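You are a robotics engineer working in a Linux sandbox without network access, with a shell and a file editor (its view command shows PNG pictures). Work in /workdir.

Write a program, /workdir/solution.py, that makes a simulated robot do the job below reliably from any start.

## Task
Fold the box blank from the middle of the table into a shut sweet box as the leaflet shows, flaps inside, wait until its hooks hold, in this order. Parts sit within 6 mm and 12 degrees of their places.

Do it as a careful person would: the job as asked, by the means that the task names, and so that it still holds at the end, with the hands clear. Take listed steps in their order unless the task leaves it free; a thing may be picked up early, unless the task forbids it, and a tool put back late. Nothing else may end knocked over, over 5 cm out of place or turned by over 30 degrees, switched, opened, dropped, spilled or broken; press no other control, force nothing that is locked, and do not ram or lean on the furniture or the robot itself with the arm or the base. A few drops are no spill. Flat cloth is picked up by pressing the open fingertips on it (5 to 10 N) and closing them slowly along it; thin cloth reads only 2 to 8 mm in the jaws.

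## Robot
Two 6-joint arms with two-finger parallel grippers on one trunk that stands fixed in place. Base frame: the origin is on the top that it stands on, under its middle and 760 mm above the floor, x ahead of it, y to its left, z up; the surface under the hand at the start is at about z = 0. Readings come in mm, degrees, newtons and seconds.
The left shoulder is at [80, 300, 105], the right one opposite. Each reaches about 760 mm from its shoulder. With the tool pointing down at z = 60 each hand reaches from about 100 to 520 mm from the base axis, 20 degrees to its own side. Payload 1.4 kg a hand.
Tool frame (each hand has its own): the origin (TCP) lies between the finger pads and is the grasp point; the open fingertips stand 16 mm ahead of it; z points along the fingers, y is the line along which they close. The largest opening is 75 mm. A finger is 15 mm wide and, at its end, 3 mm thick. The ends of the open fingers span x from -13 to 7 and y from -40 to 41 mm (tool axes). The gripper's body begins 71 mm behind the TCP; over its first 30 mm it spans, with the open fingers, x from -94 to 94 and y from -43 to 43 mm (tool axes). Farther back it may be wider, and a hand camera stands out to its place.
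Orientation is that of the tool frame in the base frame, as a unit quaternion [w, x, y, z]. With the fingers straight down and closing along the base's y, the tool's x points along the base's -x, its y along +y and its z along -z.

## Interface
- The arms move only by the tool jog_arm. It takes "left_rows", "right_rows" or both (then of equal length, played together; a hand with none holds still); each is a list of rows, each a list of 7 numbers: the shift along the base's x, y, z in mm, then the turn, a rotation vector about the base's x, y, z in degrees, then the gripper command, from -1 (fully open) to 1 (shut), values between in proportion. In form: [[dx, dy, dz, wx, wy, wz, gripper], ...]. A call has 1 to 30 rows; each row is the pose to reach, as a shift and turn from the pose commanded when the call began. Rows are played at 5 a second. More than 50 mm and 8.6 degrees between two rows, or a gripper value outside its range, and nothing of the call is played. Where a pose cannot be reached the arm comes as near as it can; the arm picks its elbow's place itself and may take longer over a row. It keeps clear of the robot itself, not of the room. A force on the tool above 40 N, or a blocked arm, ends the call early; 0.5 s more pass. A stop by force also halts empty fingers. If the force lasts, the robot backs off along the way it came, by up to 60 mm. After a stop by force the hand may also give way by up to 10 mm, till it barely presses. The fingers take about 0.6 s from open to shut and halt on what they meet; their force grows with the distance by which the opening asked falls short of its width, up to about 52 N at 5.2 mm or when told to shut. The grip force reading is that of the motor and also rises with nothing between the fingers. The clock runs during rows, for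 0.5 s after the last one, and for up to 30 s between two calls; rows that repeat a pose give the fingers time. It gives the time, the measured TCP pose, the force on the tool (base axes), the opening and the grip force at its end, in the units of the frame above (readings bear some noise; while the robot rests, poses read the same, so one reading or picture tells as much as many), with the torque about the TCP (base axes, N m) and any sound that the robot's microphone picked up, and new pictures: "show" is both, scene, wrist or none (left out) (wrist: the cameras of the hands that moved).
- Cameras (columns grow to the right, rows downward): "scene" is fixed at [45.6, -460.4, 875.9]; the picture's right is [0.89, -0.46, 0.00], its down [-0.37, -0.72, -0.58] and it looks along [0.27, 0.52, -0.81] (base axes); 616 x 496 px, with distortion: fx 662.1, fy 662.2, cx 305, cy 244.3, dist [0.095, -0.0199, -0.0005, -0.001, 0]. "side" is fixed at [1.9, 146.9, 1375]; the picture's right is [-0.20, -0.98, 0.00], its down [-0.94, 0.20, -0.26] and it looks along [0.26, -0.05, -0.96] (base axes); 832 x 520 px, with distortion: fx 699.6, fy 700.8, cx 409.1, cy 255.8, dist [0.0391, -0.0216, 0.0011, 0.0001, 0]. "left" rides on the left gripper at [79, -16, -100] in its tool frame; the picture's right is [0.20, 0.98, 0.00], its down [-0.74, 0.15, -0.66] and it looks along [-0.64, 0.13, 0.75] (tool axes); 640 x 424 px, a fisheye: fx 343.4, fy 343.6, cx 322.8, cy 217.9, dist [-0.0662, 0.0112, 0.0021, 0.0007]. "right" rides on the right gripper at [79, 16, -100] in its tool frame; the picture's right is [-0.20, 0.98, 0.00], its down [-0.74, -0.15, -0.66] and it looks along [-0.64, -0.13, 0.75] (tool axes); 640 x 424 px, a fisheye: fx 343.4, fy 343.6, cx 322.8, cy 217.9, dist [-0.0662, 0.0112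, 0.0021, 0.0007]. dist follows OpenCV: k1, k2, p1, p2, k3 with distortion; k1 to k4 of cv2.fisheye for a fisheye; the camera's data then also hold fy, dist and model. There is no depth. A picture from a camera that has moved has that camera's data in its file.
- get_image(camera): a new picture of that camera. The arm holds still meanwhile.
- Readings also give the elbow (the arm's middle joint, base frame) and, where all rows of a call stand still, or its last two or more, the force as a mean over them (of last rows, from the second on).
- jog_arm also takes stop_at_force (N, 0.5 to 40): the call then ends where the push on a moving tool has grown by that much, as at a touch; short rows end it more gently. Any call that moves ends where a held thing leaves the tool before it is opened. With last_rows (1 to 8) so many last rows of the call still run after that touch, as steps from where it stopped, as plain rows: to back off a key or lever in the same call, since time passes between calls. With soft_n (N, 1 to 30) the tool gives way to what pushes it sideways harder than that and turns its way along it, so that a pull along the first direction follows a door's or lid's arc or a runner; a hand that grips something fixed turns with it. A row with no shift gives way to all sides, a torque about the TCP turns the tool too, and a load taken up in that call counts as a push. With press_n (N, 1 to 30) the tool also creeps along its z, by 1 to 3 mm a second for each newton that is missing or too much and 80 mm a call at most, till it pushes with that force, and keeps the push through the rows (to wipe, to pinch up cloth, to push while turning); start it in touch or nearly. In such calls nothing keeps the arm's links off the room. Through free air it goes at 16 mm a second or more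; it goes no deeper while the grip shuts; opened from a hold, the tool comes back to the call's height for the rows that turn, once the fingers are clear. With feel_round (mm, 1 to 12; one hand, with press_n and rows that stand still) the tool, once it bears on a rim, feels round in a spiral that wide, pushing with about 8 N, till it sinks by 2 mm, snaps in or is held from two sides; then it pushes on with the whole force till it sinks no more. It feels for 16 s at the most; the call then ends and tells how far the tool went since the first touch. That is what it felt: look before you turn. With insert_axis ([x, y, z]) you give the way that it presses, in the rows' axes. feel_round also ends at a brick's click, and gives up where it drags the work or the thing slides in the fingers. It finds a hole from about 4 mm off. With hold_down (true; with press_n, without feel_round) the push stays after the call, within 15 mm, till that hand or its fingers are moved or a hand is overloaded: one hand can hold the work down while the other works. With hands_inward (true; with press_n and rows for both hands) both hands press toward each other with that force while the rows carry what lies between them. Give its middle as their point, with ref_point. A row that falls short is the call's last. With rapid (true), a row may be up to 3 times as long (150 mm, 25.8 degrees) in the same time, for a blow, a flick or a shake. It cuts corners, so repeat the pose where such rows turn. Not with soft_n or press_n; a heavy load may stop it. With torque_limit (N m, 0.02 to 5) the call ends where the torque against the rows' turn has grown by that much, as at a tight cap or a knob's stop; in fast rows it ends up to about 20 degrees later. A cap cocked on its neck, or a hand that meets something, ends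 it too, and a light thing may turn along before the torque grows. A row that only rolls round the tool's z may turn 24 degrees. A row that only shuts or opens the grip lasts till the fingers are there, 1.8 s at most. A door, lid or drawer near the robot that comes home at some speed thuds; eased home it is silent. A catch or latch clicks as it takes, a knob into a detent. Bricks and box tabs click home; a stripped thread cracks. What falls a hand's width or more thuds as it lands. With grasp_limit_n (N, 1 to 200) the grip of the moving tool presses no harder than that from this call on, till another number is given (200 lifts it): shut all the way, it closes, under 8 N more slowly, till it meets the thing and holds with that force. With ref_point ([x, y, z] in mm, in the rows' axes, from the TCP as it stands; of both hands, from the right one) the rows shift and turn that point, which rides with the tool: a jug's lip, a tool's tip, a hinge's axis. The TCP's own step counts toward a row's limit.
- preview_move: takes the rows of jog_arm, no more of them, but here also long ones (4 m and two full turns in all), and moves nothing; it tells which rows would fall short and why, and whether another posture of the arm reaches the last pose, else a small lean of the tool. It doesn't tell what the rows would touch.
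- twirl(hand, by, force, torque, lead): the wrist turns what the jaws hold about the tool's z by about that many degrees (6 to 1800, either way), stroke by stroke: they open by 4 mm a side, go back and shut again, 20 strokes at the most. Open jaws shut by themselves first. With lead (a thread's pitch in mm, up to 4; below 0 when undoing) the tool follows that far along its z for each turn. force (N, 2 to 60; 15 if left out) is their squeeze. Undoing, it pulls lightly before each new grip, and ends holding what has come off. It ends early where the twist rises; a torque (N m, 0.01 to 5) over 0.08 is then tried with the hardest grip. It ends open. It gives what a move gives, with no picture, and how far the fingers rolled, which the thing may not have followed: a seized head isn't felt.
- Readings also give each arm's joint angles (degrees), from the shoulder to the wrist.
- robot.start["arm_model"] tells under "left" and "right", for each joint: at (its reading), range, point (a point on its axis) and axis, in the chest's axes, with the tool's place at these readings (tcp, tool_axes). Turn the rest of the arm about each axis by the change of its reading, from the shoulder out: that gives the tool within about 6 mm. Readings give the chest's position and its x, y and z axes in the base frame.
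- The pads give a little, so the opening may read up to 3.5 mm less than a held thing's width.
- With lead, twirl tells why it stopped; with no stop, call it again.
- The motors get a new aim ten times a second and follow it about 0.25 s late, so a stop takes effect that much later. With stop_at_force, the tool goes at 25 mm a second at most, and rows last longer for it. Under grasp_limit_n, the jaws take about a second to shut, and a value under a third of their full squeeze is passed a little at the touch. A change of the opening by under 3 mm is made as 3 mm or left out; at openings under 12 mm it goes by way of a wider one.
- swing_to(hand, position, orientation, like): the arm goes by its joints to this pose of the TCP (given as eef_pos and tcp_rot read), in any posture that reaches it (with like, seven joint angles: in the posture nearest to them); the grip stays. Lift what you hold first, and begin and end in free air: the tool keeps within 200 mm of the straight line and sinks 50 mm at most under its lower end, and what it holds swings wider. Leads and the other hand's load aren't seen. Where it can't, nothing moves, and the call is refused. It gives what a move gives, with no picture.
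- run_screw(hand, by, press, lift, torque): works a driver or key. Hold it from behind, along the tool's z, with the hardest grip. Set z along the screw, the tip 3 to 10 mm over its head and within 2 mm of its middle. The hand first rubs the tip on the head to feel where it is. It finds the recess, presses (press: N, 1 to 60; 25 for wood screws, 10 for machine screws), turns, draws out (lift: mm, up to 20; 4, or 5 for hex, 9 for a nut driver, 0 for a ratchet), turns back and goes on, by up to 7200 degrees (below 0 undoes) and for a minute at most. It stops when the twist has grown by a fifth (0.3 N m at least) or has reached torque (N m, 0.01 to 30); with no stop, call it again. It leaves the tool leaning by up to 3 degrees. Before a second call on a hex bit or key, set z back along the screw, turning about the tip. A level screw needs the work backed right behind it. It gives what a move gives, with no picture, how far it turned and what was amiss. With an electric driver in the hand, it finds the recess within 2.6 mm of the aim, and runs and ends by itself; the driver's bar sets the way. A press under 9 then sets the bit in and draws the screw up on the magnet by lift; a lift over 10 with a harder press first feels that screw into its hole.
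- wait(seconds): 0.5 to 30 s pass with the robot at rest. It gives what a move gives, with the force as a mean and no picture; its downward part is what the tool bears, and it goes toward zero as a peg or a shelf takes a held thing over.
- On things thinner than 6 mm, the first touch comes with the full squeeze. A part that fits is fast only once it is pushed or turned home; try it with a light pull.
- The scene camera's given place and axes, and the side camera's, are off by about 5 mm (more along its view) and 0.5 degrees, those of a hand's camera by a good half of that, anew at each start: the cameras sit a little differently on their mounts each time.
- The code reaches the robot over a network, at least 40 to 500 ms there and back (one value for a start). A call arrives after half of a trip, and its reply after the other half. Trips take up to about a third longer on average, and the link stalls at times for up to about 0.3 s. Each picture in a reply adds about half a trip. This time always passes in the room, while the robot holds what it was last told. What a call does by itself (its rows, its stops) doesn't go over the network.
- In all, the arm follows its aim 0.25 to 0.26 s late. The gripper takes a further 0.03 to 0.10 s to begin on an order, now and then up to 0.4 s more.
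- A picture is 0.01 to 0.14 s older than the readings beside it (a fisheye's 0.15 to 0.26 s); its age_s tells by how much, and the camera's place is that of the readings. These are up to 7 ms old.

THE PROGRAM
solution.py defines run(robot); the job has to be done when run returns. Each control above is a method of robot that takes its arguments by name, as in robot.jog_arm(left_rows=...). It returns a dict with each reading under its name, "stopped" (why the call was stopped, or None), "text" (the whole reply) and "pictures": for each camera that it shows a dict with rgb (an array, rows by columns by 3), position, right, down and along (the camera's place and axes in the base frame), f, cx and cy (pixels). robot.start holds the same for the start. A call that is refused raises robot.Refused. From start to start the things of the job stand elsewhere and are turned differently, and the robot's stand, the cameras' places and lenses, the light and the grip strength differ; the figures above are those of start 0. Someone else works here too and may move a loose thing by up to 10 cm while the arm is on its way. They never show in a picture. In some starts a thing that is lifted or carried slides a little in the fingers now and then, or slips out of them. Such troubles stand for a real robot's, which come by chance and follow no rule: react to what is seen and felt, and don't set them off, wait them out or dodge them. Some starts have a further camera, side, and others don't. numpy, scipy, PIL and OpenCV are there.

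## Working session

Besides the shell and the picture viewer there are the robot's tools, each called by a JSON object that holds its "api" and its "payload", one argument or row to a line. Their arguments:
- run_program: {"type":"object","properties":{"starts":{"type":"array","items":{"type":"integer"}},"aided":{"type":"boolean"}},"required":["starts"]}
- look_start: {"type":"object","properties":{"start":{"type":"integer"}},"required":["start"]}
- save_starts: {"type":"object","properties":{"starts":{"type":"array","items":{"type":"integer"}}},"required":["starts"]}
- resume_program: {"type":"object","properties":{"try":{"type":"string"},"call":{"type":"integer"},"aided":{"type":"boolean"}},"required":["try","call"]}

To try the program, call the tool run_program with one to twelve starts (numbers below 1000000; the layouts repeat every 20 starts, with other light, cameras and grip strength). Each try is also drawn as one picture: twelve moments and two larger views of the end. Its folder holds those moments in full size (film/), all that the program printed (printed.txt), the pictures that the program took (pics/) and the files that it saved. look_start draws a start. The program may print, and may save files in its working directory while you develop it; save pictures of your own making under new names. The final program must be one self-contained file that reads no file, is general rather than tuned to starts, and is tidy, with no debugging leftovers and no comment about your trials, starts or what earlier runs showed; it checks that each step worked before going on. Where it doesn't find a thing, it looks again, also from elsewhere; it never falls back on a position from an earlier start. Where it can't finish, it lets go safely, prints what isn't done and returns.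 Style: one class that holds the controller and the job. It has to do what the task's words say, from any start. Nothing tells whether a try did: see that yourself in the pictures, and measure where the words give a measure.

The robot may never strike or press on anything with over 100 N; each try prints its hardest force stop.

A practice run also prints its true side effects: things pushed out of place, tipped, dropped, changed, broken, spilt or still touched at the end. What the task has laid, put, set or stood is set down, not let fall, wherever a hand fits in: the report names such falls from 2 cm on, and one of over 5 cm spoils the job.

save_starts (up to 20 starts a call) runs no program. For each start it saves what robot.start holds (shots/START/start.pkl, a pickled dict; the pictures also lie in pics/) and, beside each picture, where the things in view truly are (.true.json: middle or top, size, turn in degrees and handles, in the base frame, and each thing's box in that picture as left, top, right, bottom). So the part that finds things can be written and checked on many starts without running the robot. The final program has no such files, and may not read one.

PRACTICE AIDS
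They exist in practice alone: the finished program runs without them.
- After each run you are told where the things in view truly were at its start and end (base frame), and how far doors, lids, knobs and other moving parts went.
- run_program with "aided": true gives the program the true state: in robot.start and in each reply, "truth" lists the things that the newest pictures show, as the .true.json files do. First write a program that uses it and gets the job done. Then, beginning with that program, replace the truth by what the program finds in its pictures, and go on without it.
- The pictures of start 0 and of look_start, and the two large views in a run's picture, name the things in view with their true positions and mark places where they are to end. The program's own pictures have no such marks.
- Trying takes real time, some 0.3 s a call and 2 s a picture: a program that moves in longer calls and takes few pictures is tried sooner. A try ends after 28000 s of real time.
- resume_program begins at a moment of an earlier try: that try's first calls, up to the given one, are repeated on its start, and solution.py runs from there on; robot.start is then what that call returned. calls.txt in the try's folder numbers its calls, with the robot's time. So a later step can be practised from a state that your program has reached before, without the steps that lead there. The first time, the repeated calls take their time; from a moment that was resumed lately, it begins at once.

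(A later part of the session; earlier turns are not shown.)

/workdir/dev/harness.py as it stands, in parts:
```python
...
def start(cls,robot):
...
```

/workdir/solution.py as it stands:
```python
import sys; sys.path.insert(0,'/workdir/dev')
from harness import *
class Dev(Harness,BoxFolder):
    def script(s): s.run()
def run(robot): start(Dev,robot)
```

```bash
cd /workdir; sed -n 800,1130p dev/sol.py
```

```text
        clearance = self.clearance_gauge(hand, OPEN)
        for less, lean, distance in itertools.product((0, 25, 50), (8, 20, 35), (300, 275)):
            T = self.viewpoint(middle, SIDE[hand] * (heading - less), lean, distance)
            if self.reaches(hand, T) and clearance(self.solve(hand, T)) > 20:
                return self.travel(hand, T)
        self.park(hand)

    def survey(self, anywhere=False):
        for heading in (40, 85):
            for hand in HANDS:
                self.overlook(hand, heading)
            self.look(*HANDS, anywhere=anywhere and heading == 40)

    def find(self, camera):
        """Searches one camera's picture for the box, then measures its place and creases from near."""
        untouched = self.prior is None
        if camera in HANDS:
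            self.overlook(camera, 40)
        view, found = self.new_views([camera])[0], []
        span, turns = (220, range(-180, 180, 6)) if untouched else (150, range(-120, 121, 6))
        for back, lid in [(0, 0)] if untouched else [(0, 0), (90, 0), (90, 45), (90, 85)]:
            self.expect(3, back=back, lid=lid)
            found.append((*self.search(view, span, turns), back, lid))
        score, *place, back, lid = max(found)
        if score < 300:
            raise Halt(f'the {camera} camera does not show the box')
        self.disturb(0, 0)
        for index, spread, value in zip((2, 3, 4), (5, 12, 12), place):
            self.loosen(index, spread, value)
        self.expect(20, **{name: self.angle(name) for name in list(PANELS)[1:]})
        self.expect(12 if back else 3, back=back, lid=lid)
        self.survey(anywhere=True)

    def way_home(self):
        """Motions that carry the box home, turning it before it comes near the trunk; none if it is there."""
        turn = (HOME[0] - self.x[2] + 180) % 360 - 180
        if abs(turn) < 4 and np.linalg.norm(HOME[1:] - self.x[3:5]) < 12:
            return []
        start, end = carry(self.level, [0, 68, 0]), carry(on_table(*HOME), [0, 68, 0])
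        return [frame(p=(end - start) * [f ** (1 + abs(turn) / 50), f, 0]) @ turn_about(start, [0, 0, turn * f])
                for f in np.linspace(0, 1, 2 + int(max(abs(turn) / 6, np.linalg.norm(end - start) / 15)))]

    def carry_along(self, way):
        """Carries the box by its front wall as far along the way as one hand gets with one grip."""
        rest, start, choices = self.angle('front'), self.level, []
        lift, held = (0, rest) if rest > 75 else (8, 68)
        for hand, style in itertools.product(HANDS, ((45, 1), (25, 1), (0, 1), (0, -1))):
            grip = self.front_grip(hand, 0, *style)
            low = self.gripping(grip, front=rest + lift)
            poses = low, raised(back_off(low, 45), 35), raised(self.gripping(grip, front=held), 3)
            rooms = list(itertools.takewhile(lambda room: room > 5, (
                min(self.room(hand, self.solve(hand, M @ T)) for T in poses) for M in way)))
            choices.append((len(rooms), min(rooms, default=0), hand, style))
        count, _, hand, style = max(choices)
        if count < 2:
            raise Halt('no hand reaches the front wall')
        grips = {hand: self.front_grip(hand, 0, *style)}
        self.park(OTHER[hand])
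        self.take(grips, lift, 24)
        self.swing(grips, front=held)
        T, mend = self.aimed(hand), start @ inv(self.level)
        self.move({hand: [(raised(M @ frame(rot(f * rotvec(mend[:3, :3])), f * mend[:3, 3]) @ T, 3), 0)
                          for M, f in zip(way, np.linspace(0, 1, count))]}, speed=25, turn=8)
        end = way[count - 1] @ start
        self.x[2:5] = rotvec(end[:3, :3])[2], *end[:2, 3]
        self.swing(grips, front=rest)
        self.let_go(hand)
        self.disturb(5, 3)
        self.expect(4, front=rest)
        self.look(hand)

    def bring_home(self):
        for leg in range(4):
            way = self.way_home()
            if not way or self.angle('lid') > 20:
                return self.survey() if leg else None
            self.carry_along(way)

    # ------------------------------------------------------------ the tray

    def raise_walls(self):
        """Folds up the end walls, the front and the back, and hooks the first tab while the back is held."""
        left = {'left': self.flap_grip('left', 'end', 116, -22, 38)}
        right = {'right': self.flap_grip('right', 'end', 116, 0, 0)}
        self.take(left | right, 11)
        self.swing(left | right, endL=91, endR=91)
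        self.swing(right, endR=52)
        self.let_go('right')
        self.expect(6, endR=45)
        right = {'right': self.front_grip('right')}
        self.take(right, 8, 24)
        self.confirm(endL=80)
        self.swing(right, front=91)
        self.swing(right, front=55)
        self.let_go('right')
        self.expect(6, front=53, endR=40, fhookR=3)
        self.raise_back()
        self.hook('left', 'bhookL')
        self.let_go('right', back=35, up=20)
        self.expect(4, back=90, lid=-5)
        self.look(*HANDS)
        self.confirm(back=80)

    def raise_back(self):
        """Lifts the lid by its side flap while the left hand pins the floor and holds its end wall up."""
        def pin(u, z):
            return self.leaning('left', [u, -15, z], 0, 30) @ frame(rot([-3, 0, 0])), 62

        right = {'right': self.flap_grip('right', 'side', 107, 150, 18)}
        self.take(right, max(11, 40 - self.angle('sideR')))
        self.move({'left': [(self.aimed('left'), 12)]}, hold=1)
        self.move({'left': [pin(62, 22), pin(61, 2)]}, speed=6)
        self.swing(right, back=45, sideR=35)
        # Halfway up, the wrist needs another hold; the flap rests in the barely open jaws meanwhile.
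        right = {'right': self.flap_grip('right', 'side', 107, 150, -20)}
        self.move({'right': [(self.aimed('right'), 4)]}, hold=1)
        self.move({'right': [(self.gripping(right['right']), 4)]}, turn=7)
        self.move({'right': [(self.aimed('right'), 0)]}, hold=2)
        self.swing(right, back=96, sideR=22, lid=-12)
        # Drawn forward and down, the back wall bears on the end wall's edge and the floor on the table.
        self.move({'right': [(frame(p=self.level[:3, :3] @ [0, -7, -6]) @ self.aimed('right'), 0)]})
        self.expect(2, back=90, endL=88)
        self.expect(6, lid=-6, sideR=22, endR=38, bhookR=2, bhookL=self.angle('bhookL') - 5)
        self.move({'left': [pin(63, 20), (self.leaning('left', [75, -15, 70], 0, 45), 62)]})
        self.disturb(4, 2, 1, 1)

    def hook(self, hand, tab):
        """Pinches a hook tab and its end wall together until the ear holds in its slit."""
        v, z, lean = (29, 27, 53) if tab.startswith('b') else (-25, 30, 30)

        def over(u, back=0):
            return self.leaning(hand, [u, v - back, z + max(2 * back - 40, 0)], 0, lean)

        def out():
            return [(over(97, 20), 70), (over(100, 42), 70)] if lean > 45 else [(back_off(over(98), 60), 70)]

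        self.travel(hand, *out()[-1])
        self.look(hand)
        for _ in range(3):
            self.move({hand: out()[-2::-1] + [(over(97), 70)]}, speed=10)
            self.move({hand: [(over(89.7), 0)]}, speed=6, hold=6)
            self.move({hand: [(over(93), 60)] + out()})
            self.disturb(2, 1, 1, 1)
            self.expect(15, **{tab: 88})
            self.look(hand)
            if self.angle(tab) > 72:
                return self.expect(1, **{tab: 89, 'end' + END[hand]: 90})
        raise Halt(f'the hook "{tab}" does not take')

    def straddle(self, hand, first, second, z):
        """Open fingers from the hand's own end with their tips at two points (u, v); and their opening."""
        first, second = np.r_[first, z], np.r_[second, z]
        out = np.cross(unit(first - second), [0, 0, 1])
        T = self.at(hand, (first + second) / 2, -sin(52) * out - [0, 0, cos(52)], out)
        return T @ frame(p=[3, 0, 0]), np.linalg.norm(first - second)

    def wipe_front_tab(self, hand):
        """One finger stands the end wall up and keeps it there while the other wipes the tab over it."""
        end, tab = 'end' + END[hand], 'fhook' + END[hand]
        if self.angle(end) < 80:
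            self.move({hand: [self.straddle(hand, [137, -4], [152, -68], 21)]})
            self.move({hand: [self.straddle(hand, [91 + 49 * cos(a), -4], [106 + 49 * cos(a), -68], 49 * sin(a) - 14)
                              for a in (45, 60, 75, 90)]}, speed=6)
        else:
            self.move({hand: [self.straddle(hand, [u, -4], [u + 14, -68], 35) for u in (120, 93)]})
        self.move({hand: [self.straddle(hand, [90, -6], second, 34)
                          for second in ([102, -55], [99, -45], [95, -36], [91, -30], [87, -27])]}, speed=4, hold=2)
        self.move({hand: [self.straddle(hand, [100, -6], [100, -27], 34),
                          self.straddle(hand, [140, -6], [150, -45], 60)]}, speed=10)
        self.disturb(2, 1, 1, 1)
        self.expect(3, **{end: 88})
        self.expect(15, **{tab: 58})

    def wipe_back_tab(self, hand):
        tab = 'bhook' + END[hand]

        def finger(angle, off=0, z=14):
            tip = [90.3 + 25 * cos(angle) + off * sin(angle), 61 - 25 * sin(angle) + off * cos(angle), z]
            return self.at(hand, tip, [-cos(30), 0, -sin(30)], [0, -1, 0])

        self.travel(hand, raised(back_off(finger(self.angle(tab), 10), 45), 20), 0)
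        self.look(hand)
        rest = self.angle(tab)
        self.move({hand: [(back_off(finger(rest, 10), back), 0) for back in (18, 0)]})
        self.move({hand: [(finger(a), 0) for a in np.linspace(rest, 90, 6)] + [(finger(90, -2, 17), 0)]}, speed=5, hold=2)
        self.move({hand: [(finger(90, 10), 0), (raised(back_off(finger(90, 10), 40), 20), 0)]}, speed=10)
        self.disturb(2, 1, 1, 1)
        self.expect(15, **{tab: 58})

    def hook_end(self, hand, *tabs):
        """Hooks tabs at one end while the other hand holds the front wall upright."""
        holder = {OTHER[hand]: self.front_grip(OTHER[hand])}
        self.travel(hand, *self.straddle(hand, [145, -4], [160, -68], 70))
        self.take(holder, 8 if self.angle('front') < 75 else 0, 24)
        self.swing(holder, front=90.5)
        self.disturb(2, 1, 1, 1)
        self.expect(8, **{tabs[0]: self.angle(tabs[0])})
        self.look(hand)
        self.confirm(front=80)
        for tab in tabs:
            if self.angle(tab) < 40:
                (self.wipe_front_tab if tab.startswith('f') else self.wipe_back_tab)(hand)
            self.hook(hand, tab)
        self.let_go(OTHER[hand])

    def hook_left_end(self):
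        self.hook_end('left', 'fhookL')

    def hook_right_end(self):
        self.hook_end('right', 'fhookR', 'bhookR')

    # ------------------------------------------------------------ the lid

    def fold_corner_tabs(self):
        grips = {hand: ('corner' + END[hand], tool_frame([s * 111, 225, 0], [-s * sin(12), -cos(12), 0], [s, 0, 0]))
                 for hand, s in SIDE.items()}
        self.take(grips, width=30, up=0)
        self.swing(grips, cornerL=115, cornerR=40)
        self.swing(grips, cornerL=60, cornerR=115)
        self.swing(grips, cornerR=60)
        self.let_go(*HANDS, up=10)
        self.expect(3, lid=self.angle('lid'), tuck=self.angle('tuck'))
        self.expect(12, cornerL=55, cornerR=55)
        self.look(*HANDS)
        self.confirm(cornerL=48, cornerR=48)

    def fold_tuck_flap(self):
        grip = 'tuck', tool_frame([42, 224, 0], [-sin(55), -cos(55), 0], [cos(55), -sin(55), 0])
        self.travel('left', self.viewpoint(carry(self.level, [-20, 40, 120]), -70, 50, 290))
        self.take({'right': grip}, width=26, up=0)
        farthest = max((a for a in range(88, 105, 2) if self.reaches('right', raised(self.gripping(grip, tuck=a), -5))),
                       default=88)
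        self.swing({'right': grip}, down=5, tuck=farthest)
        self.swing({'right': grip}, down=1, tuck=56)
        self.let_go('right', up=10)
        self.expect(4, lid=self.angle('lid'))
        self.expect(8, tuck=46, sideL=22, sideR=22, cornerL=58, cornerR=58)
        self.look(*HANDS)
        self.confirm(tuck=37)

    def fold_side_flaps(self):
        """Squeezes both side flaps in and draws the lid forward by them, till the end walls keep them in."""
        def finger(hand, u, along, depth, heading, lid, down=0):
            T = self.leaning(hand, on_lid(u, along, depth, lid) - [0, 0, down], heading, 60 + max(lid, 0) / 7)
            return T @ frame(p=[0, -14 * SIDE[hand], 0]), 28

        def on_flap(hand, angle=None, out=0):
            a = self.angle('side' + END[hand]) if angle is None else angle
            return finger(hand, 90 + 37 * cos(a) + out, 72 - a / 20, 37 * sin(a) - 17, 12, self.angle('lid'))

        for hand in HANDS:
            self.travel(hand, *on_flap(hand, out=30))
        self.look(*HANDS)
        lid = self.angle('lid')
        self.move({hand: [on_flap(hand, out=8)] for hand in HANDS})
        self.move({hand: [on_flap(hand, a) for a in np.linspace(self.angle('side' + END[hand]), 85, 5)]
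                   + [finger(hand, 86, 67, 20, 22, lid)] for hand in HANDS}, speed=4, hold=1)
        self.expect(3, sideL=90, sideR=90, cornerL=90, cornerR=90)
        self.move({hand: [finger(hand, 86, 67, 20, 28, a, min(3, (a - lid) / 4)) for a in np.linspace(lid, 56, 7)[1:]]
                   for hand in HANDS}, speed=5)
        self.move({hand: [finger(hand, 98, 67, 20, 28, 56, 3), finger(hand, 135, 80, 20, 40, 40)]
                   for hand in HANDS}, speed=8)
        self.disturb(3, 2)
        self.expect(10, lid=47, tuck=45, sideL=88, sideR=88)
        self.look(*HANDS)
        self.confirm(lid=28, sideL=78, sideR=78)

    def shut_lid(self):
        """Pushes the tuck flap in behind the front wall against the left hand, then presses the lid home."""
        def backstop(v, z):
            return self.leaning('left', [25, v, z], 96, 15), 0

        def pusher(v, z, lean=52):
            return self.leaning('right', [0, v, z], 55, lean), 0

        lid, tuck = self.angle('lid'), self.angle('tuck')
        arc = [on_lid(0, 106 + 18 * cos(tuck), 18 * sin(tuck), a)[1:] for a in np.linspace(lid, max(lid, 64), 3)]
        self.travel('left', *backstop(92, 70))
        self.move({'left': [backstop(88, 8), backstop(72, 8)]})
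        self.travel('right', *pusher(*arc[0] + [-14, 22]))
        self.move({'right': [pusher(*point + [-2, 5]) for point in arc]}, speed=6)
        self.move({'right': [pusher(-58, 77), pusher(-50, 74), pusher(-40, 73)],
                   'left': [backstop(66, 8), backstop(63, 8), backstop(58, 8)]}, speed=4, hold=1)
        self.move({'right': [pusher(-42, 57)]}, speed=4, hold=1)
        self.expect(6, lid=80, tuck=95)
        self.move({'right': [pusher(-62, 58), pusher(-75, 70)], 'left': [backstop(70, 8), backstop(85, 12)]}, speed=8)
        self.move({'right': [pusher(-70, 105)], 'left': [backstop(92, 70)]})
        self.move({'right': [pusher(-38, 100, 45), pusher(-42, 75, 45)]})
        self.move({'right': [pusher(-42, 52, 45)]}, speed=5, hold=3)
        self.move({'right': [pusher(-42, 70, 45), pusher(-60, 120, 45)]})
        self.disturb(4, 2)
        self.expect(10, lid=88, sideL=88, sideR=88)
        self.expect(15, tuck=88)
        self.call('wait', seconds=3)
        self.survey()
        self.confirm(lid=84, tuck=75, sideL=78, sideR=78)

    # ------------------------------------------------------------ the job

    def run(self):
        """Does the steps in their order. Each comes with the least angles that it leaves behind."""
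        steps = [(self.raise_walls, 'raise the walls', dict(back=75, endL=75, bhookL=72)),
                 (self.hook_left_end, 'hook the left end', dict(front=75, fhookL=72)),
                 (self.hook_right_end, 'hook the right end', dict(endR=75, fhookR=72, bhookR=72)),
                 (self.fold_corner_tabs, 'fold the corner tabs', {}),
                 (self.fold_tuck_flap, 'fold the tuck flap', {}),
                 (self.fold_side_flaps, 'fold the side flaps', dict(lid=25, sideL=75, sideR=75)),
                 (self.shut_lid, 'shut the lid', {})]
        for camera in ('scene', 'scene', 'right', 'scene', 'left', 'scene', 'right', 'scene', 'left', 'scene'):
            try:
                self.find(camera)
                self.done = next((i for i, (_, _, least) in enumerate(steps[:self.done])
                                  if any(self.angle(name) < a for name, a in least.items())), self.done)
                self.expect(1, **{name: 90 for _, _, least in steps[:min(self.done, 3)] for name in least})
                self.bring_home()
                for step, _, _ in steps[self.done:]:
                    step()
                    self.done += 1
                break
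            except Halt as trouble:
                print(f'Could not {steps[self.done][1]}: {trouble}.')
                self.withdraw()
        if self.done < len(steps):
            print('Not done:', ', '.join(name for _, name, _ in steps[self.done:]) + '.')
        else:
            print('The box is folded and shut.')


def run(robot):
    BoxFolder(robot).run()
```

```bash
cd /workdir; cat dev/harness.py; cat dev/viz.py dev/replay.py; cat tmp/dry.py; ls runs | tail -8
```

```text
import os,sys,time,copy
from viz import *
from scipy.spatial import ConvexHull
def cyl(a,b,r,n=10):
    a,b=np.array(a,float),np.array(b,float); d=unit(b-a); e=unit(np.cross(d,[.3,.5,.8])); f=np.cross(d,e)
    ring=[r*(e*cos(t)+f*sin(t)) for t in np.arange(n)*360/n]; return np.vstack([a+ring,b+ring])
def parts(j,hand,q,w):
    T,P,A=j.true_chain(hand,q); out=[('f' if i<6 else 'rack',carry(T,h)) for i,h in enumerate(hand_hulls(w))]
    y=-18 if hand=='left' else 18
    out.append(('motor',carry(T,cyl([-44,0,-116],[-44,0,-200],32))))
    out.append(('cam',carry(T,np.array([89,y,-127])+19*BALL)))
    out.append(('stalk',carry(T,cyl([-12,0,-135],[89,y,-127],8,6))))
    out.append(('w5',cyl(P[4]+A[4]*15,P[4]-A[4]*70,34)))
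    out.append(('w4',np.vstack([cyl(P[3]-A[3]*38,P[3]+A[3]*38,34),cyl(P[4]+A[4]*15,P[4]-A[4]*40,30)])))
    out.append(('fore',cyl(P[2],P[3],38))); out.append(('upper',cyl(P[1],P[2],36)))
    return out
def surf(H):
    f=np.linspace(0,1,6)[:,None,None]; s=ConvexHull(H).simplices; e=np.vstack([s[:,:2],s[:,1:],s[:,::2]])
    return (f*H[e[:,0]]+(1-f)*H[e[:,1]]).reshape(-1,3)
def sdist(H,X):
    eq=ConvexHull(H).equations; return (X@eq[:,:3].T+eq[:,3]).max(1).min()
def panel_pts():
    out=[]
    for i,P in enumerate(OUTLINE):
        g=np.mgrid[P[:,0].min():P[:,0].max():5,P[:,1].min():P[:,1].max():5].reshape(2,-1).T
        g=g[[cv2.pointPolygonTest(P.astype(np.float32),tuple(map(float,x)),False)>=0 for x in g]]
        out.append(np.vstack([np.c_[g,np.zeros(len(g))],EDGE_PLACE[EDGE_PANEL==i]]))
    return out
PP=panel_pts()
POLE=cyl([0,0,0],[0,0,900],27); FOOT=cyl([0,0,0],[0,0,100],52)
PILE=np.array([[x,y,z] for x,y in ((420,218),(295,265),(215,345),(200,520),(540,520),(540,340)) for z in (-10,45)],float)
def clear(j,cfg,box=True,lim=12):
    """cfg {hand:(q,w)} -> {pair: distance} under lim"""
    out={}; H={h:parts(j,h,*cfg[h]) for h in HANDS}
    def put(k,d):
        if d<lim: out[k]=min(out.get(k,1e9),d)
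    near=lambda a,b:np.maximum(a.min(0)-b.max(0),b.min(0)-a.max(0)).max()<lim
    F=panel_frames(j.box,j.x[ANGLES]); X=[carry(f,p) for f,p in zip(F,PP)]
    for h in HANDS:
        for n,a in H[h]:
            if n!='upper': put(f'{h[0]}.{n}/table',a[:,2].min())
            low=a[a[:,2]<260]
            if len(low): put(f'{h[0]}.{n}/FAR',520-low[:,0].max())
            if near(a,PILE): put(f'{h[0]}.{n}/PILE',sdist(PILE,surf(a)))
            for o in (POLE,FOOT):
                if near(a,o): put(f'{h[0]}.{n}/pole',sdist(o,surf(a)))
            if n in('f','rack','cam','motor'):
                for nm,o in (('base',cyl([60,300*(1 if h=='left' else -1),0],[60,300*(1 if h=='left' else -1),140],48)),H[h][-1]):
                    if near(a,o): put(f'{h[0]}.{n}/{nm}',sdist(o,surf(a)))
            if box:
                for name,x in zip(PANELS,X):
                    if near(a,x): put(f'{h[0]}.{n}/{name}',sdist(a,x))
    for n,a in H['left']:
        for m,b in H['right']:
            if near(a,b): put(f'l.{n}/r.{m}',min(sdist(a,surf(b)),sdist(b,surf(a))))
    return out
def sketch(j,cfg=None,eye=(-1,-.5,.7),size=480,sc=1.1,text='',at=None):
    cfg=cfg or {h:(j.aim[h],j.width[h]) for h in HANDS}
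    d=-unit(eye); r=unit(np.cross(d,[0,0,1])); dn=np.cross(d,r); R=np.array([r,dn,d]); c=carry(j.box,[0,0,80] if at is None else at)
    tris=[]
    for F,P,n in zip(panel_frames(j.box,j.x[ANGLES]),OUTLINE,PANELS):
        X=carry(F,np.c_[P,np.zeros(len(P))]); tris.append((X,(120,170,210) if n[:-1] not in('fhook','bhook','corner') else (90,140,230),True))
    for h in HANDS:
        for n,a in parts(j,h,*cfg[h]):
            hull=ConvexHull(a)
            for s,e in zip(hull.simplices,hull.equations):
                if e[:3]@d<0: tris.append((a[s],(200,120,90) if h=='left' else (110,180,110),False))
    im=np.full((size,size,3),245,np.uint8); Z=np.full((size,size),1e9); yy,xx=np.mgrid[:size,:size]
    for X,col,edge in tris:
        Y=(X-c)@R.T*sc; p=Y[:,:2]+size/2; n=np.linalg.svd(Y-Y.mean(0))[2][2]
        if abs(n[2])<.02: continue
        m=np.zeros((size,size),np.uint8); cv2.fillPoly(m,[p.round().astype(np.int32)],1)
        if edge: cv2.polylines(m,[p.round().astype(np.int32)],True,2)
        z=Y[0,2]-((xx-p[0,0])*n[0]+(yy-p[0,1])*n[1])/n[2]; k=(m>0)&(z<Z); Z[k]=z[k]
        im[k]=np.array(col)*(.55+.45*abs(n@unit([.3,.5,.8]))); im[k&(m==2)]=30
    cv2.putText(im,text,(4,16),0,.5,(0,0,200),1); return im
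def truth_state(r):
    T=[t for t in r.get('truth',[]) if -290<t['centre'][1]<270 and t['centre'][0]<515]
    b=[t for t in T if t['name']=='box blank']; out={TRUE[t['name']]:t['now'] for t in T if t['name'] in TRUE}
    return (b[0] if b else None),out
class DryRobot:
    Refused=RuntimeError
    def __init__(s): s.start=Fake(0).start
def who():
    f=sys._getframe(2); out=[]
    while f and len(out)<2:
        n=f.f_code.co_name
        if n not in('move','play','look','script','run','start','<module>'): out.append(f'{n}:{f.f_lineno}')
        f=f.f_back
    return '/'.join(out[::-1])
class Harness:
    dry=False; n=0; frames=None; loud=False; boxcheck=True
    def say(s,*a):
        t=' '.join(str(x) for x in a)
        if s.dry or s.loud and t.startswith('=='): print(t)
        if not s.dry: open('full.txt','a').write(t+'\n')
    def save(s):
        if not s.dry:
            os.makedirs('st',exist_ok=True)
            pickle.dump({k:v for k,v in s.__dict__.items() if k not in('robot','views','now','loud')}|{'now':{k:v for k,v in s.now.items() if k!='pictures'},'views':[]},open(f'st/{s.n}.pkl','wb'))
    def resume(s,run,n):
        s.__dict__.update(pickle.load(open(f'/workdir/runs/{run}/st/{n}.pkl','rb'))); s.views=[]
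        s.x,s.P=s.x[:STATE].copy(),s.P[:STATE,:STATE].copy()
    def call(s,tool,**a):
        if s.dry: return
        s.save()
        r=super().call(tool,**a); s.n+=1
        if 'truth' in r:
            b,t=truth_state(r); s.tr=getattr(s,'tr',{})|t; s.fresh=t
            if b: s.tb=b
        if tool=='get_image': return r
        for l in r['text'].split('\n'):
            if l and not (l.startswith(('t:','left_','right_','chest')) or 'joints allow' in l): s.say('    >',l[:250])
        return r
    def changes(s):
        b=getattr(s,'tb',None); old=s.__dict__.setdefault('told',{}); new={k:v for k,v in getattr(s,'fresh',{}).items() if abs(v-old.get(k,999))>=2}; old.update(new)
        return ('%d %d %d y%d t%d '%(*b['centre'],round((b['yaw']+270)%360-180),b['tilt']) if b else '')+' '.join(f'{k}={v:.0f}' for k,v in new.items())
    def play(s,steps,hold=0):
        if s.dry:
            N=max(map(len,steps.values())); worst={}
            for i in sorted({*range(0,N,2),N-1}):
                cfg={h:steps[h][min(i,len(steps[h])-1)] if h in steps else (s.aim[h],s.width[h]) for h in HANDS}
                for k,d in clear(s,cfg,box=s.boxcheck).items(): worst[k]=min(worst.get(k,99),d)
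            for h in steps: s.aim[h],s.width[h]=steps[h][-1]
            mg=min(np.minimum(q-s.model[h]['range'][:,0],s.model[h]['range'][:,1]-q).min() for h in steps for q,_ in steps[h])
            s.time=getattr(s,'time',0)+(N+hold)*.2+.8
            print(f'{len(s.frames)} {who()} {"".join(h[0] for h in steps)} rows {N} margin {mg:.0f}',' '.join(f'{k}={d:.0f}' for k,d in sorted(worst.items(),key=lambda x:x[1])[:7]))
            s.snap(who()); return
        try: super().play(steps,hold)
        finally:
            s.say(f"== #{s.n} t={s.now['t']:.0f} {who()}",s.changes()); t='     '
            for h in steps:
                E=inv(s.box)@s.pose(h); A=inv(s.box)@s.aimed(h)
                t+=f" | {h[0]} at {E[:3,3]} err {E[:3,3]-A[:3,3]} {rotvec(E[:3,:3]@A[:3,:3].T)} F {np.array(s.now[h+'_force'])@s.box[:3,:3]} w {s.now[h+'_width']}"
            s.say(t)
    def look(s,*c,**k):
        if s.dry: s.time=getattr(s,'time',0)+1.5; return
        super().look(*c,**k)
    def absorb(s,views,anywhere=False):
        t=time.time(); q=super().absorb(views,anywhere); os.makedirs('ov',exist_ok=True)
        for v in views: cv2.imwrite(f"ov/{s.n:03d}_{v['name']}.jpg",overlay(v,1,f'{q:.2f}'))
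        sd=np.sqrt(np.diag(s.P))[ANGLES]; fresh=getattr(s,'fresh',{})
        s.say(f'#{s.n} look {tuple(v["name"] for v in views)} share {q:.2f} pose',s.x[POSE],'true',getattr(s,'tb',{}).get('centre'),' '.join(f"{n}={s.angle(n):.0f}"+(f"({s.tr[n]:.0f})" if n in fresh else '')+('?' if sd[i]>3 else '') for i,n in enumerate(PANELS) if i),f'{time.time()-t:.1f}s')
        off=' '.join(f'{n}={s.angle(n):.0f}({s.tr[n]:.0f})' for n in fresh if abs(s.angle(n)-s.tr[n])>5 and n!='fhookR')
        s.say(f'== #{s.n}   seen {q:.2f} {who()}',off)
        return q
    def withdraw(s):
        e=sys.exc_info()[1]; s.say(f'== #{s.n} HALT step {s.done}: {e}')
        if s.dry or s.once: raise SystemExit
        super().withdraw()
    once=False
    def snap(s,text=''):
        if s.dry: s.frames.append((text,copy.deepcopy({k:getattr(s,k) for k in('x','aim','width')})))
    def shot(s,*cams):
        if s.dry: return
        os.makedirs('ov',exist_ok=True)
        for c in cams: cv2.imwrite(f'ov/{s.n+1:03d}_{c}.jpg',s.call('get_image',camera=c)['pictures'][c]['rgb'][...,::-1])
    def pose(s,h): return s.aimed(h) if s.dry else super().pose(h)
    def find(s,camera):
        if not s.dry: return super().find(camera)
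        if s.prior is None: s.x[2:5]=eval(os.environ.get('AT','-90,270,-15')); s.x[ANGLES]=A0; s.prior=1
        s.survey()

def start(cls,robot):
    if 'arm_model' not in robot.start:
        j=cls(DryRobot()); j.robot=robot
    else: j=cls(robot)
    try: j.script()
    except Halt as e: j.say('== HALT',e); print('HALT',e)
    except SystemExit: pass
    j.say('== END',' '.join(f'{k}={v:.0f}' for k,v in getattr(j,'tr',{}).items()))
    j.save()
import sys,json,pickle,glob
from sol import *
np.set_printoptions(suppress=True,linewidth=220,precision=1)
TRUE={'front wall':'front','back wall':'back','far end wall':'endR','near end wall':'endL','far front hook tab':'fhookR','near front hook tab':'fhookL','far back hook tab':'bhookR','near back hook tab':'bhookL','lid':'lid','tuck flap':'tuck','far lid side flap':'sideR','near lid side flap':'sideL','far lid corner tab':'cornerR','near lid corner tab':'cornerL'}
A0=np.array([dict(floor=0,front=51.5,back=-1.4,endR=23.9,endL=37.8,fhookR=10,fhookL=20,bhookR=24,bhookL=61.9,lid=1,tuck=34,sideR=33.9,sideL=31.9,cornerR=16,cornerL=41.9)[n] for n in PANELS])
def load(f):
    c=json.load(open(f[:-4]+'.json')); c['rgb']=cv2.imread(f)[...,::-1].copy(); return c
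def overlay(v,k=1,text=''):
    im=cv2.resize(v['cam']['rgb'][...,::-1],None,fx=k,fy=k,interpolation=cv2.INTER_CUBIC); m=v.get('edges')
    im[cv2.resize(cv2.morphologyEx(v['free'],cv2.MORPH_GRADIENT,np.ones((2,2))),(im.shape[1],im.shape[0]),interpolation=0)>0]=(255,128,0)
    if m:
      for p,d,w,u in zip(m['p'],m['offset'],m['weight'],m['outline']|m['inner']):
        cv2.circle(im,tuple(((p+.5)*k).astype(int)),1,(0,255,0) if w>0 and abs(d)<2 else (0,0,255) if u else (255,255,0),-1)
    cv2.putText(im,text,(5,im.shape[0]-8),0,0.6,(0,255,255),2)
    return im
def sheet(ims,cols,sc,out='/workdir/tmp/m.png'):
    ims=[cv2.resize(i,None,fx=sc,fy=sc,interpolation=cv2.INTER_AREA) for i in ims]
    h=max(i.shape[0] for i in ims); w=max(i.shape[1] for i in ims)
    ims=[cv2.copyMakeBorder(i,0,h-i.shape[0],0,w-i.shape[1],0) for i in ims]
    while len(ims)%cols: ims.append(np.zeros((h,w,3),np.uint8))
    cv2.imwrite(out,np.vstack([np.hstack(ims[j:j+cols]) for j in range(0,len(ims),cols)]))
class Fake:
    def __init__(s,n): s.start=pickle.load(open(f'/workdir/shots/{n}/start.pkl','rb'))
"""offline replay of the looks of a run"""
import re,os
from harness import *
def looks(run):
    """yields (n, cams, picture dicts, state before, state after, log line)"""
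    d=f'/workdir/runs/{run}'; pics=[f for f in sorted(glob.glob(d+'/pics/*.png')) if not os.path.basename(f).startswith('000') and re.search('left|right',f)]
    for l in open(d+'/full.txt'):
        m=re.match(r'#(\d+) look \((.*?)\) share',l)
        if not m: continue
        n=int(m.group(1)); cams=re.findall(r'\w+',m.group(2)); fs,pics=pics[:len(cams)],pics[len(cams):]
        assert all(c in f for c,f in zip(cams,fs)),(cams,fs)
        yield n,cams,fs,f'{d}/st/{n-1}.pkl',f'{d}/st/{n}.pkl',l
def revive(cls,f):
    j=cls.__new__(cls); j.__dict__.update(pickle.load(open(f,'rb'))); j.views=[]; return j
import sys; sys.path.insert(0,'dev'); sys.path.insert(0,'.')
from harness import *
import solution
j=solution.Dev(DryRobot()); j.dry=True; j.frames=[]
try: j.script()
except Halt as e: print('HALT',e)
except SystemExit: pass
print('time',j.time); pickle.dump(j.frames,open('tmp/frames.pkl','wb'))
032_start0
033_start0
034_start1
034_start12
034_start4
034_start7
035_start4
036_start12
```

```bash
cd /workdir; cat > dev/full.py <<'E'
import sys; sys.path.insert(0,'/workdir/dev')
from harness import *
class Dev(Harness,BoxFolder):
    def script(s): s.run()
def run(robot): start(Dev,robot)
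E
sed 's/def script(s): s.run()/once=True\n    def script(s): s.run()/' dev/full.py > solution.py; cat solution.py
```

```text
import sys; sys.path.insert(0,'/workdir/dev')
from harness import *
class Dev(Harness,BoxFolder):
    once=True
    def script(s): s.run()
def run(robot): start(Dev,robot)
```

{"api": "run_program", "payload": {
  "starts": [0,1,4,12],
  "aided": true
}}

```text
start 0: the program ran to its end; ended at 422 s after 207 calls; force stops 0; side effects: none; picture: runs/037_start0/film.png
truly, at the start (base frame, mm): box blank middle [290.0, -10.0, 1.0], turned -81.0 degrees; far front hook tab middle [426.0, 342.0, 26.0], turned to 20.0 degrees (shut 90.0, open 0.0); far lid corner tab middle [359.0, 224.0, 14.0], turned to 16.0 degrees (shut 90.0, open 0.0); far front hook tab middle [355.0, 400.0, 12.0], turned to -0.0 degrees (shut 90.0, open 0.0); far end wall middle [478.0, 396.0, 25.0], turned to 22.0 degrees (shut 90.0, open 0.0); front wall middle [342.0, 408.0, 20.0], turned to 13.0 degrees (shut 90.0, open 0.0); near lid corner tab middle [343.0, 399.0, 3.0], turned to 0.0 degrees (shut 90.0, open 0.0); near lid corner tab middle [334.0, 395.0, 2.0], turned to 0.0 degrees (shut 90.0, open 0.0); near lid corner tab middle [337.0, 410.0, 4.0], turned to 0.0 degrees (shut 90.0, open 0.0); mobile phone middle [311.0, -378.0, 5.0], turned -93.0 degrees; far lid side flap middle [367.0, 161.0, 11.0], turned to 33.9 degrees (shut 90.0, open 0.0); near lid corner tab middle [300.0, 392.0, 1.0], turned to 0.0 degrees (shut 90.0, open 0.0); tuck flap middle [256.0, 210.0, 9.0], turned to 34.0 degrees (shut 90.0, open 0.0); box blank middle [392.0, 468.0, 16.0], turned -130.0 degrees; near lid side flap middle [603.0, -261.0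, 139.0], turned to 88.7 degrees (shut 90.0, open 0.0); front wall middle [322.0, 462.0, 14.0], turned to -0.0 degrees (shut 90.0, open 0.0)
truly, at the end (base frame, mm): box blank middle [283.0, -10.0, 1.0], turned -180.0 degrees; far lid side flap middle [284.0, -98.0, 31.0], turned to 88.6 degrees (shut 90.0, open 0.0); far lid corner tab middle [249.0, -96.0, 29.0], turned to 89.0 degrees (shut 90.0, open 0.0); far end wall middle [283.0, -100.0, 25.0], turned to 89.7 degrees (shut 90.0, open 0.0); far front hook tab middle [247.0, -101.0, 24.0], turned to 88.9 degrees (shut 90.0, open 0.0); far back hook tab middle [320.0, -101.0, 23.0], turned to 88.7 degrees (shut 90.0, open 0.0); near lid side flap middle [284.0, 77.0, 31.0], turned to 88.6 degrees (shut 90.0, open 0.0); near lid corner tab middle [249.0, 75.0, 29.0], turned to 89.0 degrees (shut 90.0, open 0.0); near end wall middle [283.0, 79.0, 25.0], turned to 89.6 degrees (shut 90.0, open 0.0); near front hook tab middle [246.0, 80.0, 24.0], turned to 88.7 degrees (shut 90.0, open 0.0); near back hook tab middle [320.0, 80.0, 23.0], turned to 88.5 degrees (shut 90.0, open 0.0); lid middle [284.0, -10.0, 49.0], turned to 92.1 degrees (shut 90.0, open 0.0); tuck flap middle [231.0, -11.0, 32.0], turned to 85.8 degrees (shut 90.0, open 0.0); front wall middle [229.0, -10.0, 26.0], turned to 89.4 degrees (shut 90.0, open 0.0); back wall middle [337.0, -10.0, 26.0], turned to 89.9 degrees (shut 90.0, open 0.0); mobile phone middle [311.0, -378.0, 5.0], turned -93.0 degrees
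truly, parts that move: far front hook tab turns from 90 (shut) to 0 (open) degrees: 20 at the start, 20 to 20 on the way, 20 at the end; far lid corner tab turns from 90 (shut) to 0 (open) degrees: 16 at the start, 15 to 115 on the way, 89 at the end; far front hook tab turns from 90 (shut) to 0 (open) degrees: -0 at the start, -0 to -0 on the way, -0 at the end; far end wall turns from 90 (shut) to 0 (open) degrees: 22 at the start, 22 to 90 on the way, 89.7 at the end; front wall turns from 90 (shut) to 0 (open) degrees: 13 at the start, 13 to 13 on the way, 13 at the end; near lid corner tab turns from 90 (shut) to 0 (open) degrees: 0 at the start, 0 to 0 on the way, 0 at the end; near lid corner tab turns from 90 (shut) to 0 (open) degrees: 0 at the start, 0 to 0 on the way, 0 at the end; near lid corner tab turns from 90 (shut) to 0 (open) degrees: 0 at the start, 0 to 0 on the way, 0 at the end
Could not shut the lid: the crease "tuck" is seen at 68 degrees only.

start 1: the program ran to its end; ended at 399 s after 219 calls; force stops 0; side effects: none; picture: runs/037_start1/film.png
truly, at the start (base frame, mm): box blank middle [290.0, -60.0, 1.0], turned -81.0 degrees; far front hook tab middle [426.0, 292.0, 26.0], turned to 20.0 degrees (shut 90.0, open 0.0); front wall middle [342.0, 358.0, 20.0], turned to 13.0 degrees (shut 90.0, open 0.0); far end wall middle [478.0, 346.0, 25.0], turned to 22.0 degrees (shut 90.0, open 0.0); near lid corner tab middle [343.0, 349.0, 3.0], turned to 0.0 degrees (shut 90.0, open 0.0); near lid corner tab middle [334.0, 345.0, 2.0], turned to 0.0 degrees (shut 90.0, open 0.0); near lid corner tab middle [337.0, 360.0, 4.0], turned to 0.0 degrees (shut 90.0, open 0.0); box blank middle [392.0, 418.0,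 16.0], turned -130.0 degrees; near lid corner tab middle [300.0, 342.0, 1.0], turned to 0.0 degrees (shut 90.0, open 0.0); far lid corner tab middle [359.0, 174.0, 14.0], turned to 16.0 degrees (shut 90.0, open 0.0); front wall middle [322.0, 412.0, 14.0], turned to -0.0 degrees (shut 90.0, open 0.0); far back hook tab middle [523.0, 408.0, 23.0], turned to 22.0 degrees (shut 90.0, open 0.0); mobile phone middle [311.0, -428.0, 5.0], turned -93.0 degrees; near lid side flap middle [603.0, -311.0, 139.0], turned to 88.7 degrees (shut 90.0, open 0.0); box blank middle [377.0, 469.0, 15.0], turned -134.0 degrees; far lid side flap middle [558.0, -161.0, 137.0], turned to 88.7 degrees (shut 90.0, open 0.0)
truly, at the end (base frame, mm): box blank middle [290.0, -19.0, 1.0], turned -178.0 degrees; near lid side flap middle [287.0, 68.0, 31.0], turned to 88.6 degrees (shut 90.0, open 0.0); far lid side flap middle [294.0, -107.0, 31.0], turned to 88.6 degrees (shut 90.0, open 0.0); near lid corner tab middle [252.0, 65.0, 30.0], turned to 89.0 degrees (shut 90.0, open 0.0); near end wall middle [286.0, 70.0, 25.0], turned to 89.6 degrees (shut 90.0, open 0.0); far lid corner tab middle [259.0, -106.0, 30.0], turned to 89.0 degrees (shut 90.0, open 0.0); far end wall middle [293.0, -108.0, 25.0], turned to 89.7 degrees (shut 90.0, open 0.0); near front hook tab middle [249.0, 70.0, 24.0], turned to 88.8 degrees (shut 90.0, open 0.0); far front hook tab middle [256.0, -111.0, 24.0], turned to 88.9 degrees (shut 90.0, open 0.0); near back hook tab middle [323.0, 73.0, 23.0], turned to 88.6 degrees (shut 90.0, open 0.0); far back hook tab middle [330.0, -109.0, 23.0], turned to 88.7 degrees (shut 90.0, open 0.0); lid middle [291.0, -19.0, 49.0], turned to 91.7 degrees (shut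 90.0, open 0.0); tuck flap middle [237.0, -21.0, 33.0], turned to 86.1 degrees (shut 90.0, open 0.0); front wall middle [235.0, -21.0, 26.0], turned to 89.3 degrees (shut 90.0, open 0.0); back wall middle [344.0, -17.0, 26.0], turned to 89.9 degrees (shut 90.0, open 0.0); far front hook tab middle [426.0, 292.0, 26.0], turned to 20.0 degrees (shut 90.0, open 0.0)
truly, parts that move: far front hook tab turns from 90 (shut) to 0 (open) degrees: 20 at the start, 1 to 90.5 on the way, 88.9 at the end; front wall turns from 90 (shut) to 0 (open) degrees: 13 at the start, 13 to 13 on the way, 13 at the end; far end wall turns from 90 (shut) to 0 (open) degrees: 22 at the start, 22 to 90 on the way, 89.7 at the end; near lid corner tab turns from 90 (shut) to 0 (open) degrees: 0 at the start, 0 to 0 on the way, 0 at the end; near lid corner tab turns from 90 (shut) to 0 (open) degrees: 0 at the start, 0 to 0 on the way, 0 at the end; near lid corner tab turns from 90 (shut) to 0 (open) degrees: 0 at the start, 0 to 0 on the way, 0 at the end; near lid corner tab turns from 90 (shut) to 0 (open) degrees: 0 at the start, 0 to 0 on the way, 0 at the end; far lid corner tab turns from 90 (shut) to 0 (open) degrees: 16 at the start, 15.1 to 116.8 on the way, 89 at the end
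Could not shut the lid: the crease "tuck" is seen at 65 degrees only.

start 4: the program ran to its end; ended at 380 s after 207 calls; force stops 0; side effects: none; picture: runs/037_start4/film.png
truly, at the start (base frame, mm): box blank middle [290.0, -110.0, 1.0], turned -81.0 degrees; far front hook tab middle [426.0, 242.0, 26.0], turned to 20.0 degrees (shut 90.0, open 0.0); front wall middle [342.0, 308.0, 20.0], turned to 13.0 degrees (shut 90.0, open 0.0); far end wall middle [478.0, 296.0, 25.0], turned to 22.0 degrees (shut 90.0, open 0.0); box blank middle [392.0, 368.0, 16.0], turned -130.0 degrees; near lid corner tab middle [343.0, 299.0, 3.0], turned to 0.0 degrees (shut 90.0, open 0.0); near lid corner tab middle [334.0, 295.0, 2.0], turned to 0.0 degrees (shut 90.0, open 0.0); front wall middle [322.0, 362.0, 14.0], turned to -0.0 degrees (shut 90.0, open 0.0); near lid corner tab middle [300.0, 292.0, 1.0], turned to 0.0 degrees (shut 90.0, open 0.0); box blank middle [377.0, 419.0, 15.0], turned -134.0 degrees; far front hook tab middle [406.0, -159.0, 20.0], turned to 10.0 degrees (shut 90.0, open 0.0); far back hook tab middle [523.0, 358.0, 23.0], turned to 22.0 degrees (shut 90.0, open 0.0); back wall middle [443.0, 428.0, 17.0], turned to -0.7 degrees (shut 90.0, open 0.0); far lid side flap middle [558.0, -211.0, 137.0], turned to 88.7 degrees (shut 90.0, open 0.0); front wall middle [283.0, 381.0, 12.0], turned to -0.1 degrees (shut 90.0, open 0.0); near front hook tab middle [264.0, 378.0, 30.0], turned to 36.0 degrees (shut 90.0, open 0.0)
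truly, at the end (base frame, mm): box blank middle [276.0, -6.0, 1.0], turned -180.0 degrees; far lid side flap middle [278.0, -94.0, 30.0], turned to 88.6 degrees (shut 90.0, open 0.0); far lid corner tab middle [243.0, -92.0, 28.0], turned to 89.0 degrees (shut 90.0, open 0.0); far end wall middle [277.0, -95.0, 25.0], turned to 89.7 degrees (shut 90.0, open 0.0); far front hook tab middle [240.0, -97.0, 24.0], turned to 88.9 degrees (shut 90.0, open 0.0); far back hook tab middle [314.0, -97.0, 23.0], turned to 88.7 degrees (shut 90.0, open 0.0); near lid side flap middle [277.0, 81.0, 30.0], turned to 88.6 degrees (shut 90.0, open 0.0); near lid corner tab middle [242.0, 79.0, 28.0], turned to 89.0 degrees (shut 90.0, open 0.0); near end wall middle [276.0, 83.0, 25.0], turned to 89.7 degrees (shut 90.0, open 0.0); near front hook tab middle [239.0, 84.0, 24.0], turned to 88.8 degrees (shut 90.0, open 0.0); near back hook tab middle [312.0, 85.0, 23.0], turned to 88.6 degrees (shut 90.0, open 0.0); lid middle [277.0, -6.0, 48.0], turned to 92.6 degrees (shut 90.0, open 0.0); near lid corner tab middle [300.0, 292.0, 1.0], turned to 0.0 degrees (shut 90.0, open 0.0); front wall middle [342.0, 308.0, 20.0], turned to 13.0 degrees (shut 90.0, open 0.0); near lid corner tab middle [334.0, 295.0, 2.0], turned to 0.0 degrees (shut 90.0, open 0.0); tuck flap middle [224.0, -7.0, 31.0], turned to 85.2 degrees (shut 90.0, open 0.0)
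truly, parts that move: far front hook tab turns from 90 (shut) to 0 (open) degrees: 20 at the start, 20 to 20 on the way, 20 at the end; front wall turns from 90 (shut) to 0 (open) degrees: 13 at the start, 13 to 13 on the way, 13 at the end; far end wall turns from 90 (shut) to 0 (open) degrees: 22 at the start, 22 to 90.3 on the way, 89.7 at the end; near lid corner tab turns from 90 (shut) to 0 (open) degrees: 0 at the start, 0 to 0 on the way, 0 at the end; near lid corner tab turns from 90 (shut) to 0 (open) degrees: 0 at the start, 0 to 0 on the way, 0 at the end; front wall turns from 90 (shut) to 0 (open) degrees: -0 at the start, -0 to -0 on the way, -0 at the end; near lid corner tab turns from 90 (shut) to 0 (open) degrees: 0 at the start, 0 to 0 on the way, 0 at the end; far front hook tab turns from 90 (shut) to 0 (open) degrees: 10 at the start, 10 to 10 on the way, 10 at the end
Could not shut the lid: the crease "sideL" is seen at 76 degrees only.

start 12: the program ran to its end; ended at 368 s after 207 calls; force stops 0; side effects: none; picture: runs/037_start12/film.png
truly, at the start (base frame, mm): box blank middle [340.0, -60.0, 1.0], turned -81.0 degrees; front wall middle [392.0, 358.0, 20.0], turned to 13.0 degrees (shut 90.0, open 0.0); far front hook tab middle [405.0, 350.0, 12.0], turned to -0.0 degrees (shut 90.0, open 0.0); far front hook tab middle [476.0, 292.0, 26.0], turned to 20.0 degrees (shut 90.0, open 0.0); near lid corner tab middle [393.0, 349.0, 3.0], turned to 0.0 degrees (shut 90.0, open 0.0); near lid corner tab middle [384.0, 345.0, 2.0], turned to 0.0 degrees (shut 90.0, open 0.0); near lid corner tab middle [387.0, 360.0, 4.0], turned to 0.0 degrees (shut 90.0, open 0.0); near lid corner tab middle [350.0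, 342.0, 1.0], turned to 0.0 degrees (shut 90.0, open 0.0); front wall middle [372.0, 412.0, 14.0], turned to -0.0 degrees (shut 90.0, open 0.0); far lid corner tab middle [409.0, 174.0, 14.0], turned to 16.0 degrees (shut 90.0, open 0.0); box blank middle [442.0, 418.0, 16.0], turned -130.0 degrees; far end wall middle [528.0, 346.0, 25.0], turned to 22.0 degrees (shut 90.0, open 0.0); near front hook tab middle [314.0, 428.0, 30.0], turned to 36.0 degrees (shut 90.0, open 0.0); mobile phone middle [361.0, -428.0, 5.0], turned -93.0 degrees; front wall middle [333.0, 431.0, 12.0], turned to -0.1 degrees (shut 90.0, open 0.0); tuck flap middle [321.0, 428.0, 2.0], turned to 0.0 degrees (shut 90.0, open 0.0)
truly, at the end (base frame, mm): box blank middle [306.0, -7.0, 1.0], turned -180.0 degrees; far lid side flap middle [307.0, -94.0, 32.0], turned to 88.6 degrees (shut 90.0, open 0.0); near lid side flap middle [307.0, 81.0, 32.0], turned to 88.6 degrees (shut 90.0, open 0.0); far lid corner tab middle [273.0, -93.0, 31.0], turned to 89.0 degrees (shut 90.0, open 0.0); near lid corner tab middle [272.0, 79.0, 31.0], turned to 89.0 degrees (shut 90.0, open 0.0); far end wall middle [306.0, -96.0, 25.0], turned to 89.7 degrees (shut 90.0, open 0.0); near end wall middle [306.0, 82.0, 25.0], turned to 89.6 degrees (shut 90.0, open 0.0); far front hook tab middle [270.0, -98.0, 24.0], turned to 88.9 degrees (shut 90.0, open 0.0); near front hook tab middle [270.0, 84.0, 24.0], turned to 88.7 degrees (shut 90.0, open 0.0); far back hook tab middle [343.0, -98.0, 23.0], turned to 88.7 degrees (shut 90.0, open 0.0); near back hook tab middle [343.0, 84.0, 23.0], turned to 88.5 degrees (shut 90.0, open 0.0); lid middle [307.0, -7.0, 50.0], turned to 91.2 degrees (shut 90.0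, open 0.0); tuck flap middle [254.0, -7.0, 33.0], turned to 86.7 degrees (shut 90.0, open 0.0); front wall middle [252.0, -7.0, 26.0], turned to 89.4 degrees (shut 90.0, open 0.0); back wall middle [360.0, -7.0, 26.0], turned to 89.9 degrees (shut 90.0, open 0.0); near lid corner tab middle [350.0, 342.0, 1.0], turned to 0.0 degrees (shut 90.0, open 0.0)
truly, parts that move: front wall turns from 90 (shut) to 0 (open) degrees: 13 at the start, 13 to 13 on the way, 13 at the end; far front hook tab turns from 90 (shut) to 0 (open) degrees: -0 at the start, -0 to -0 on the way, -0 at the end; far front hook tab turns from 90 (shut) to 0 (open) degrees: 20 at the start, 20 to 20 on the way, 20 at the end; near lid corner tab turns from 90 (shut) to 0 (open) degrees: 0 at the start, 0 to 0 on the way, 0 at the end; near lid corner tab turns from 90 (shut) to 0 (open) degrees: 0 at the start, 0 to 0 on the way, 0 at the end; near lid corner tab turns from 90 (shut) to 0 (open) degrees: 0 at the start, 0 to 0 on the way, 0 at the end; near lid corner tab turns from 90 (shut) to 0 (open) degrees: 0 at the start, 0 to 0 on the way, 0 at the end; front wall turns from 90 (shut) to 0 (open) degrees: -0 at the start, -0 to -0 on the way, -0 at the end
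Could not shut the lid: the crease "sideL" is seen at 77 degrees only.
```

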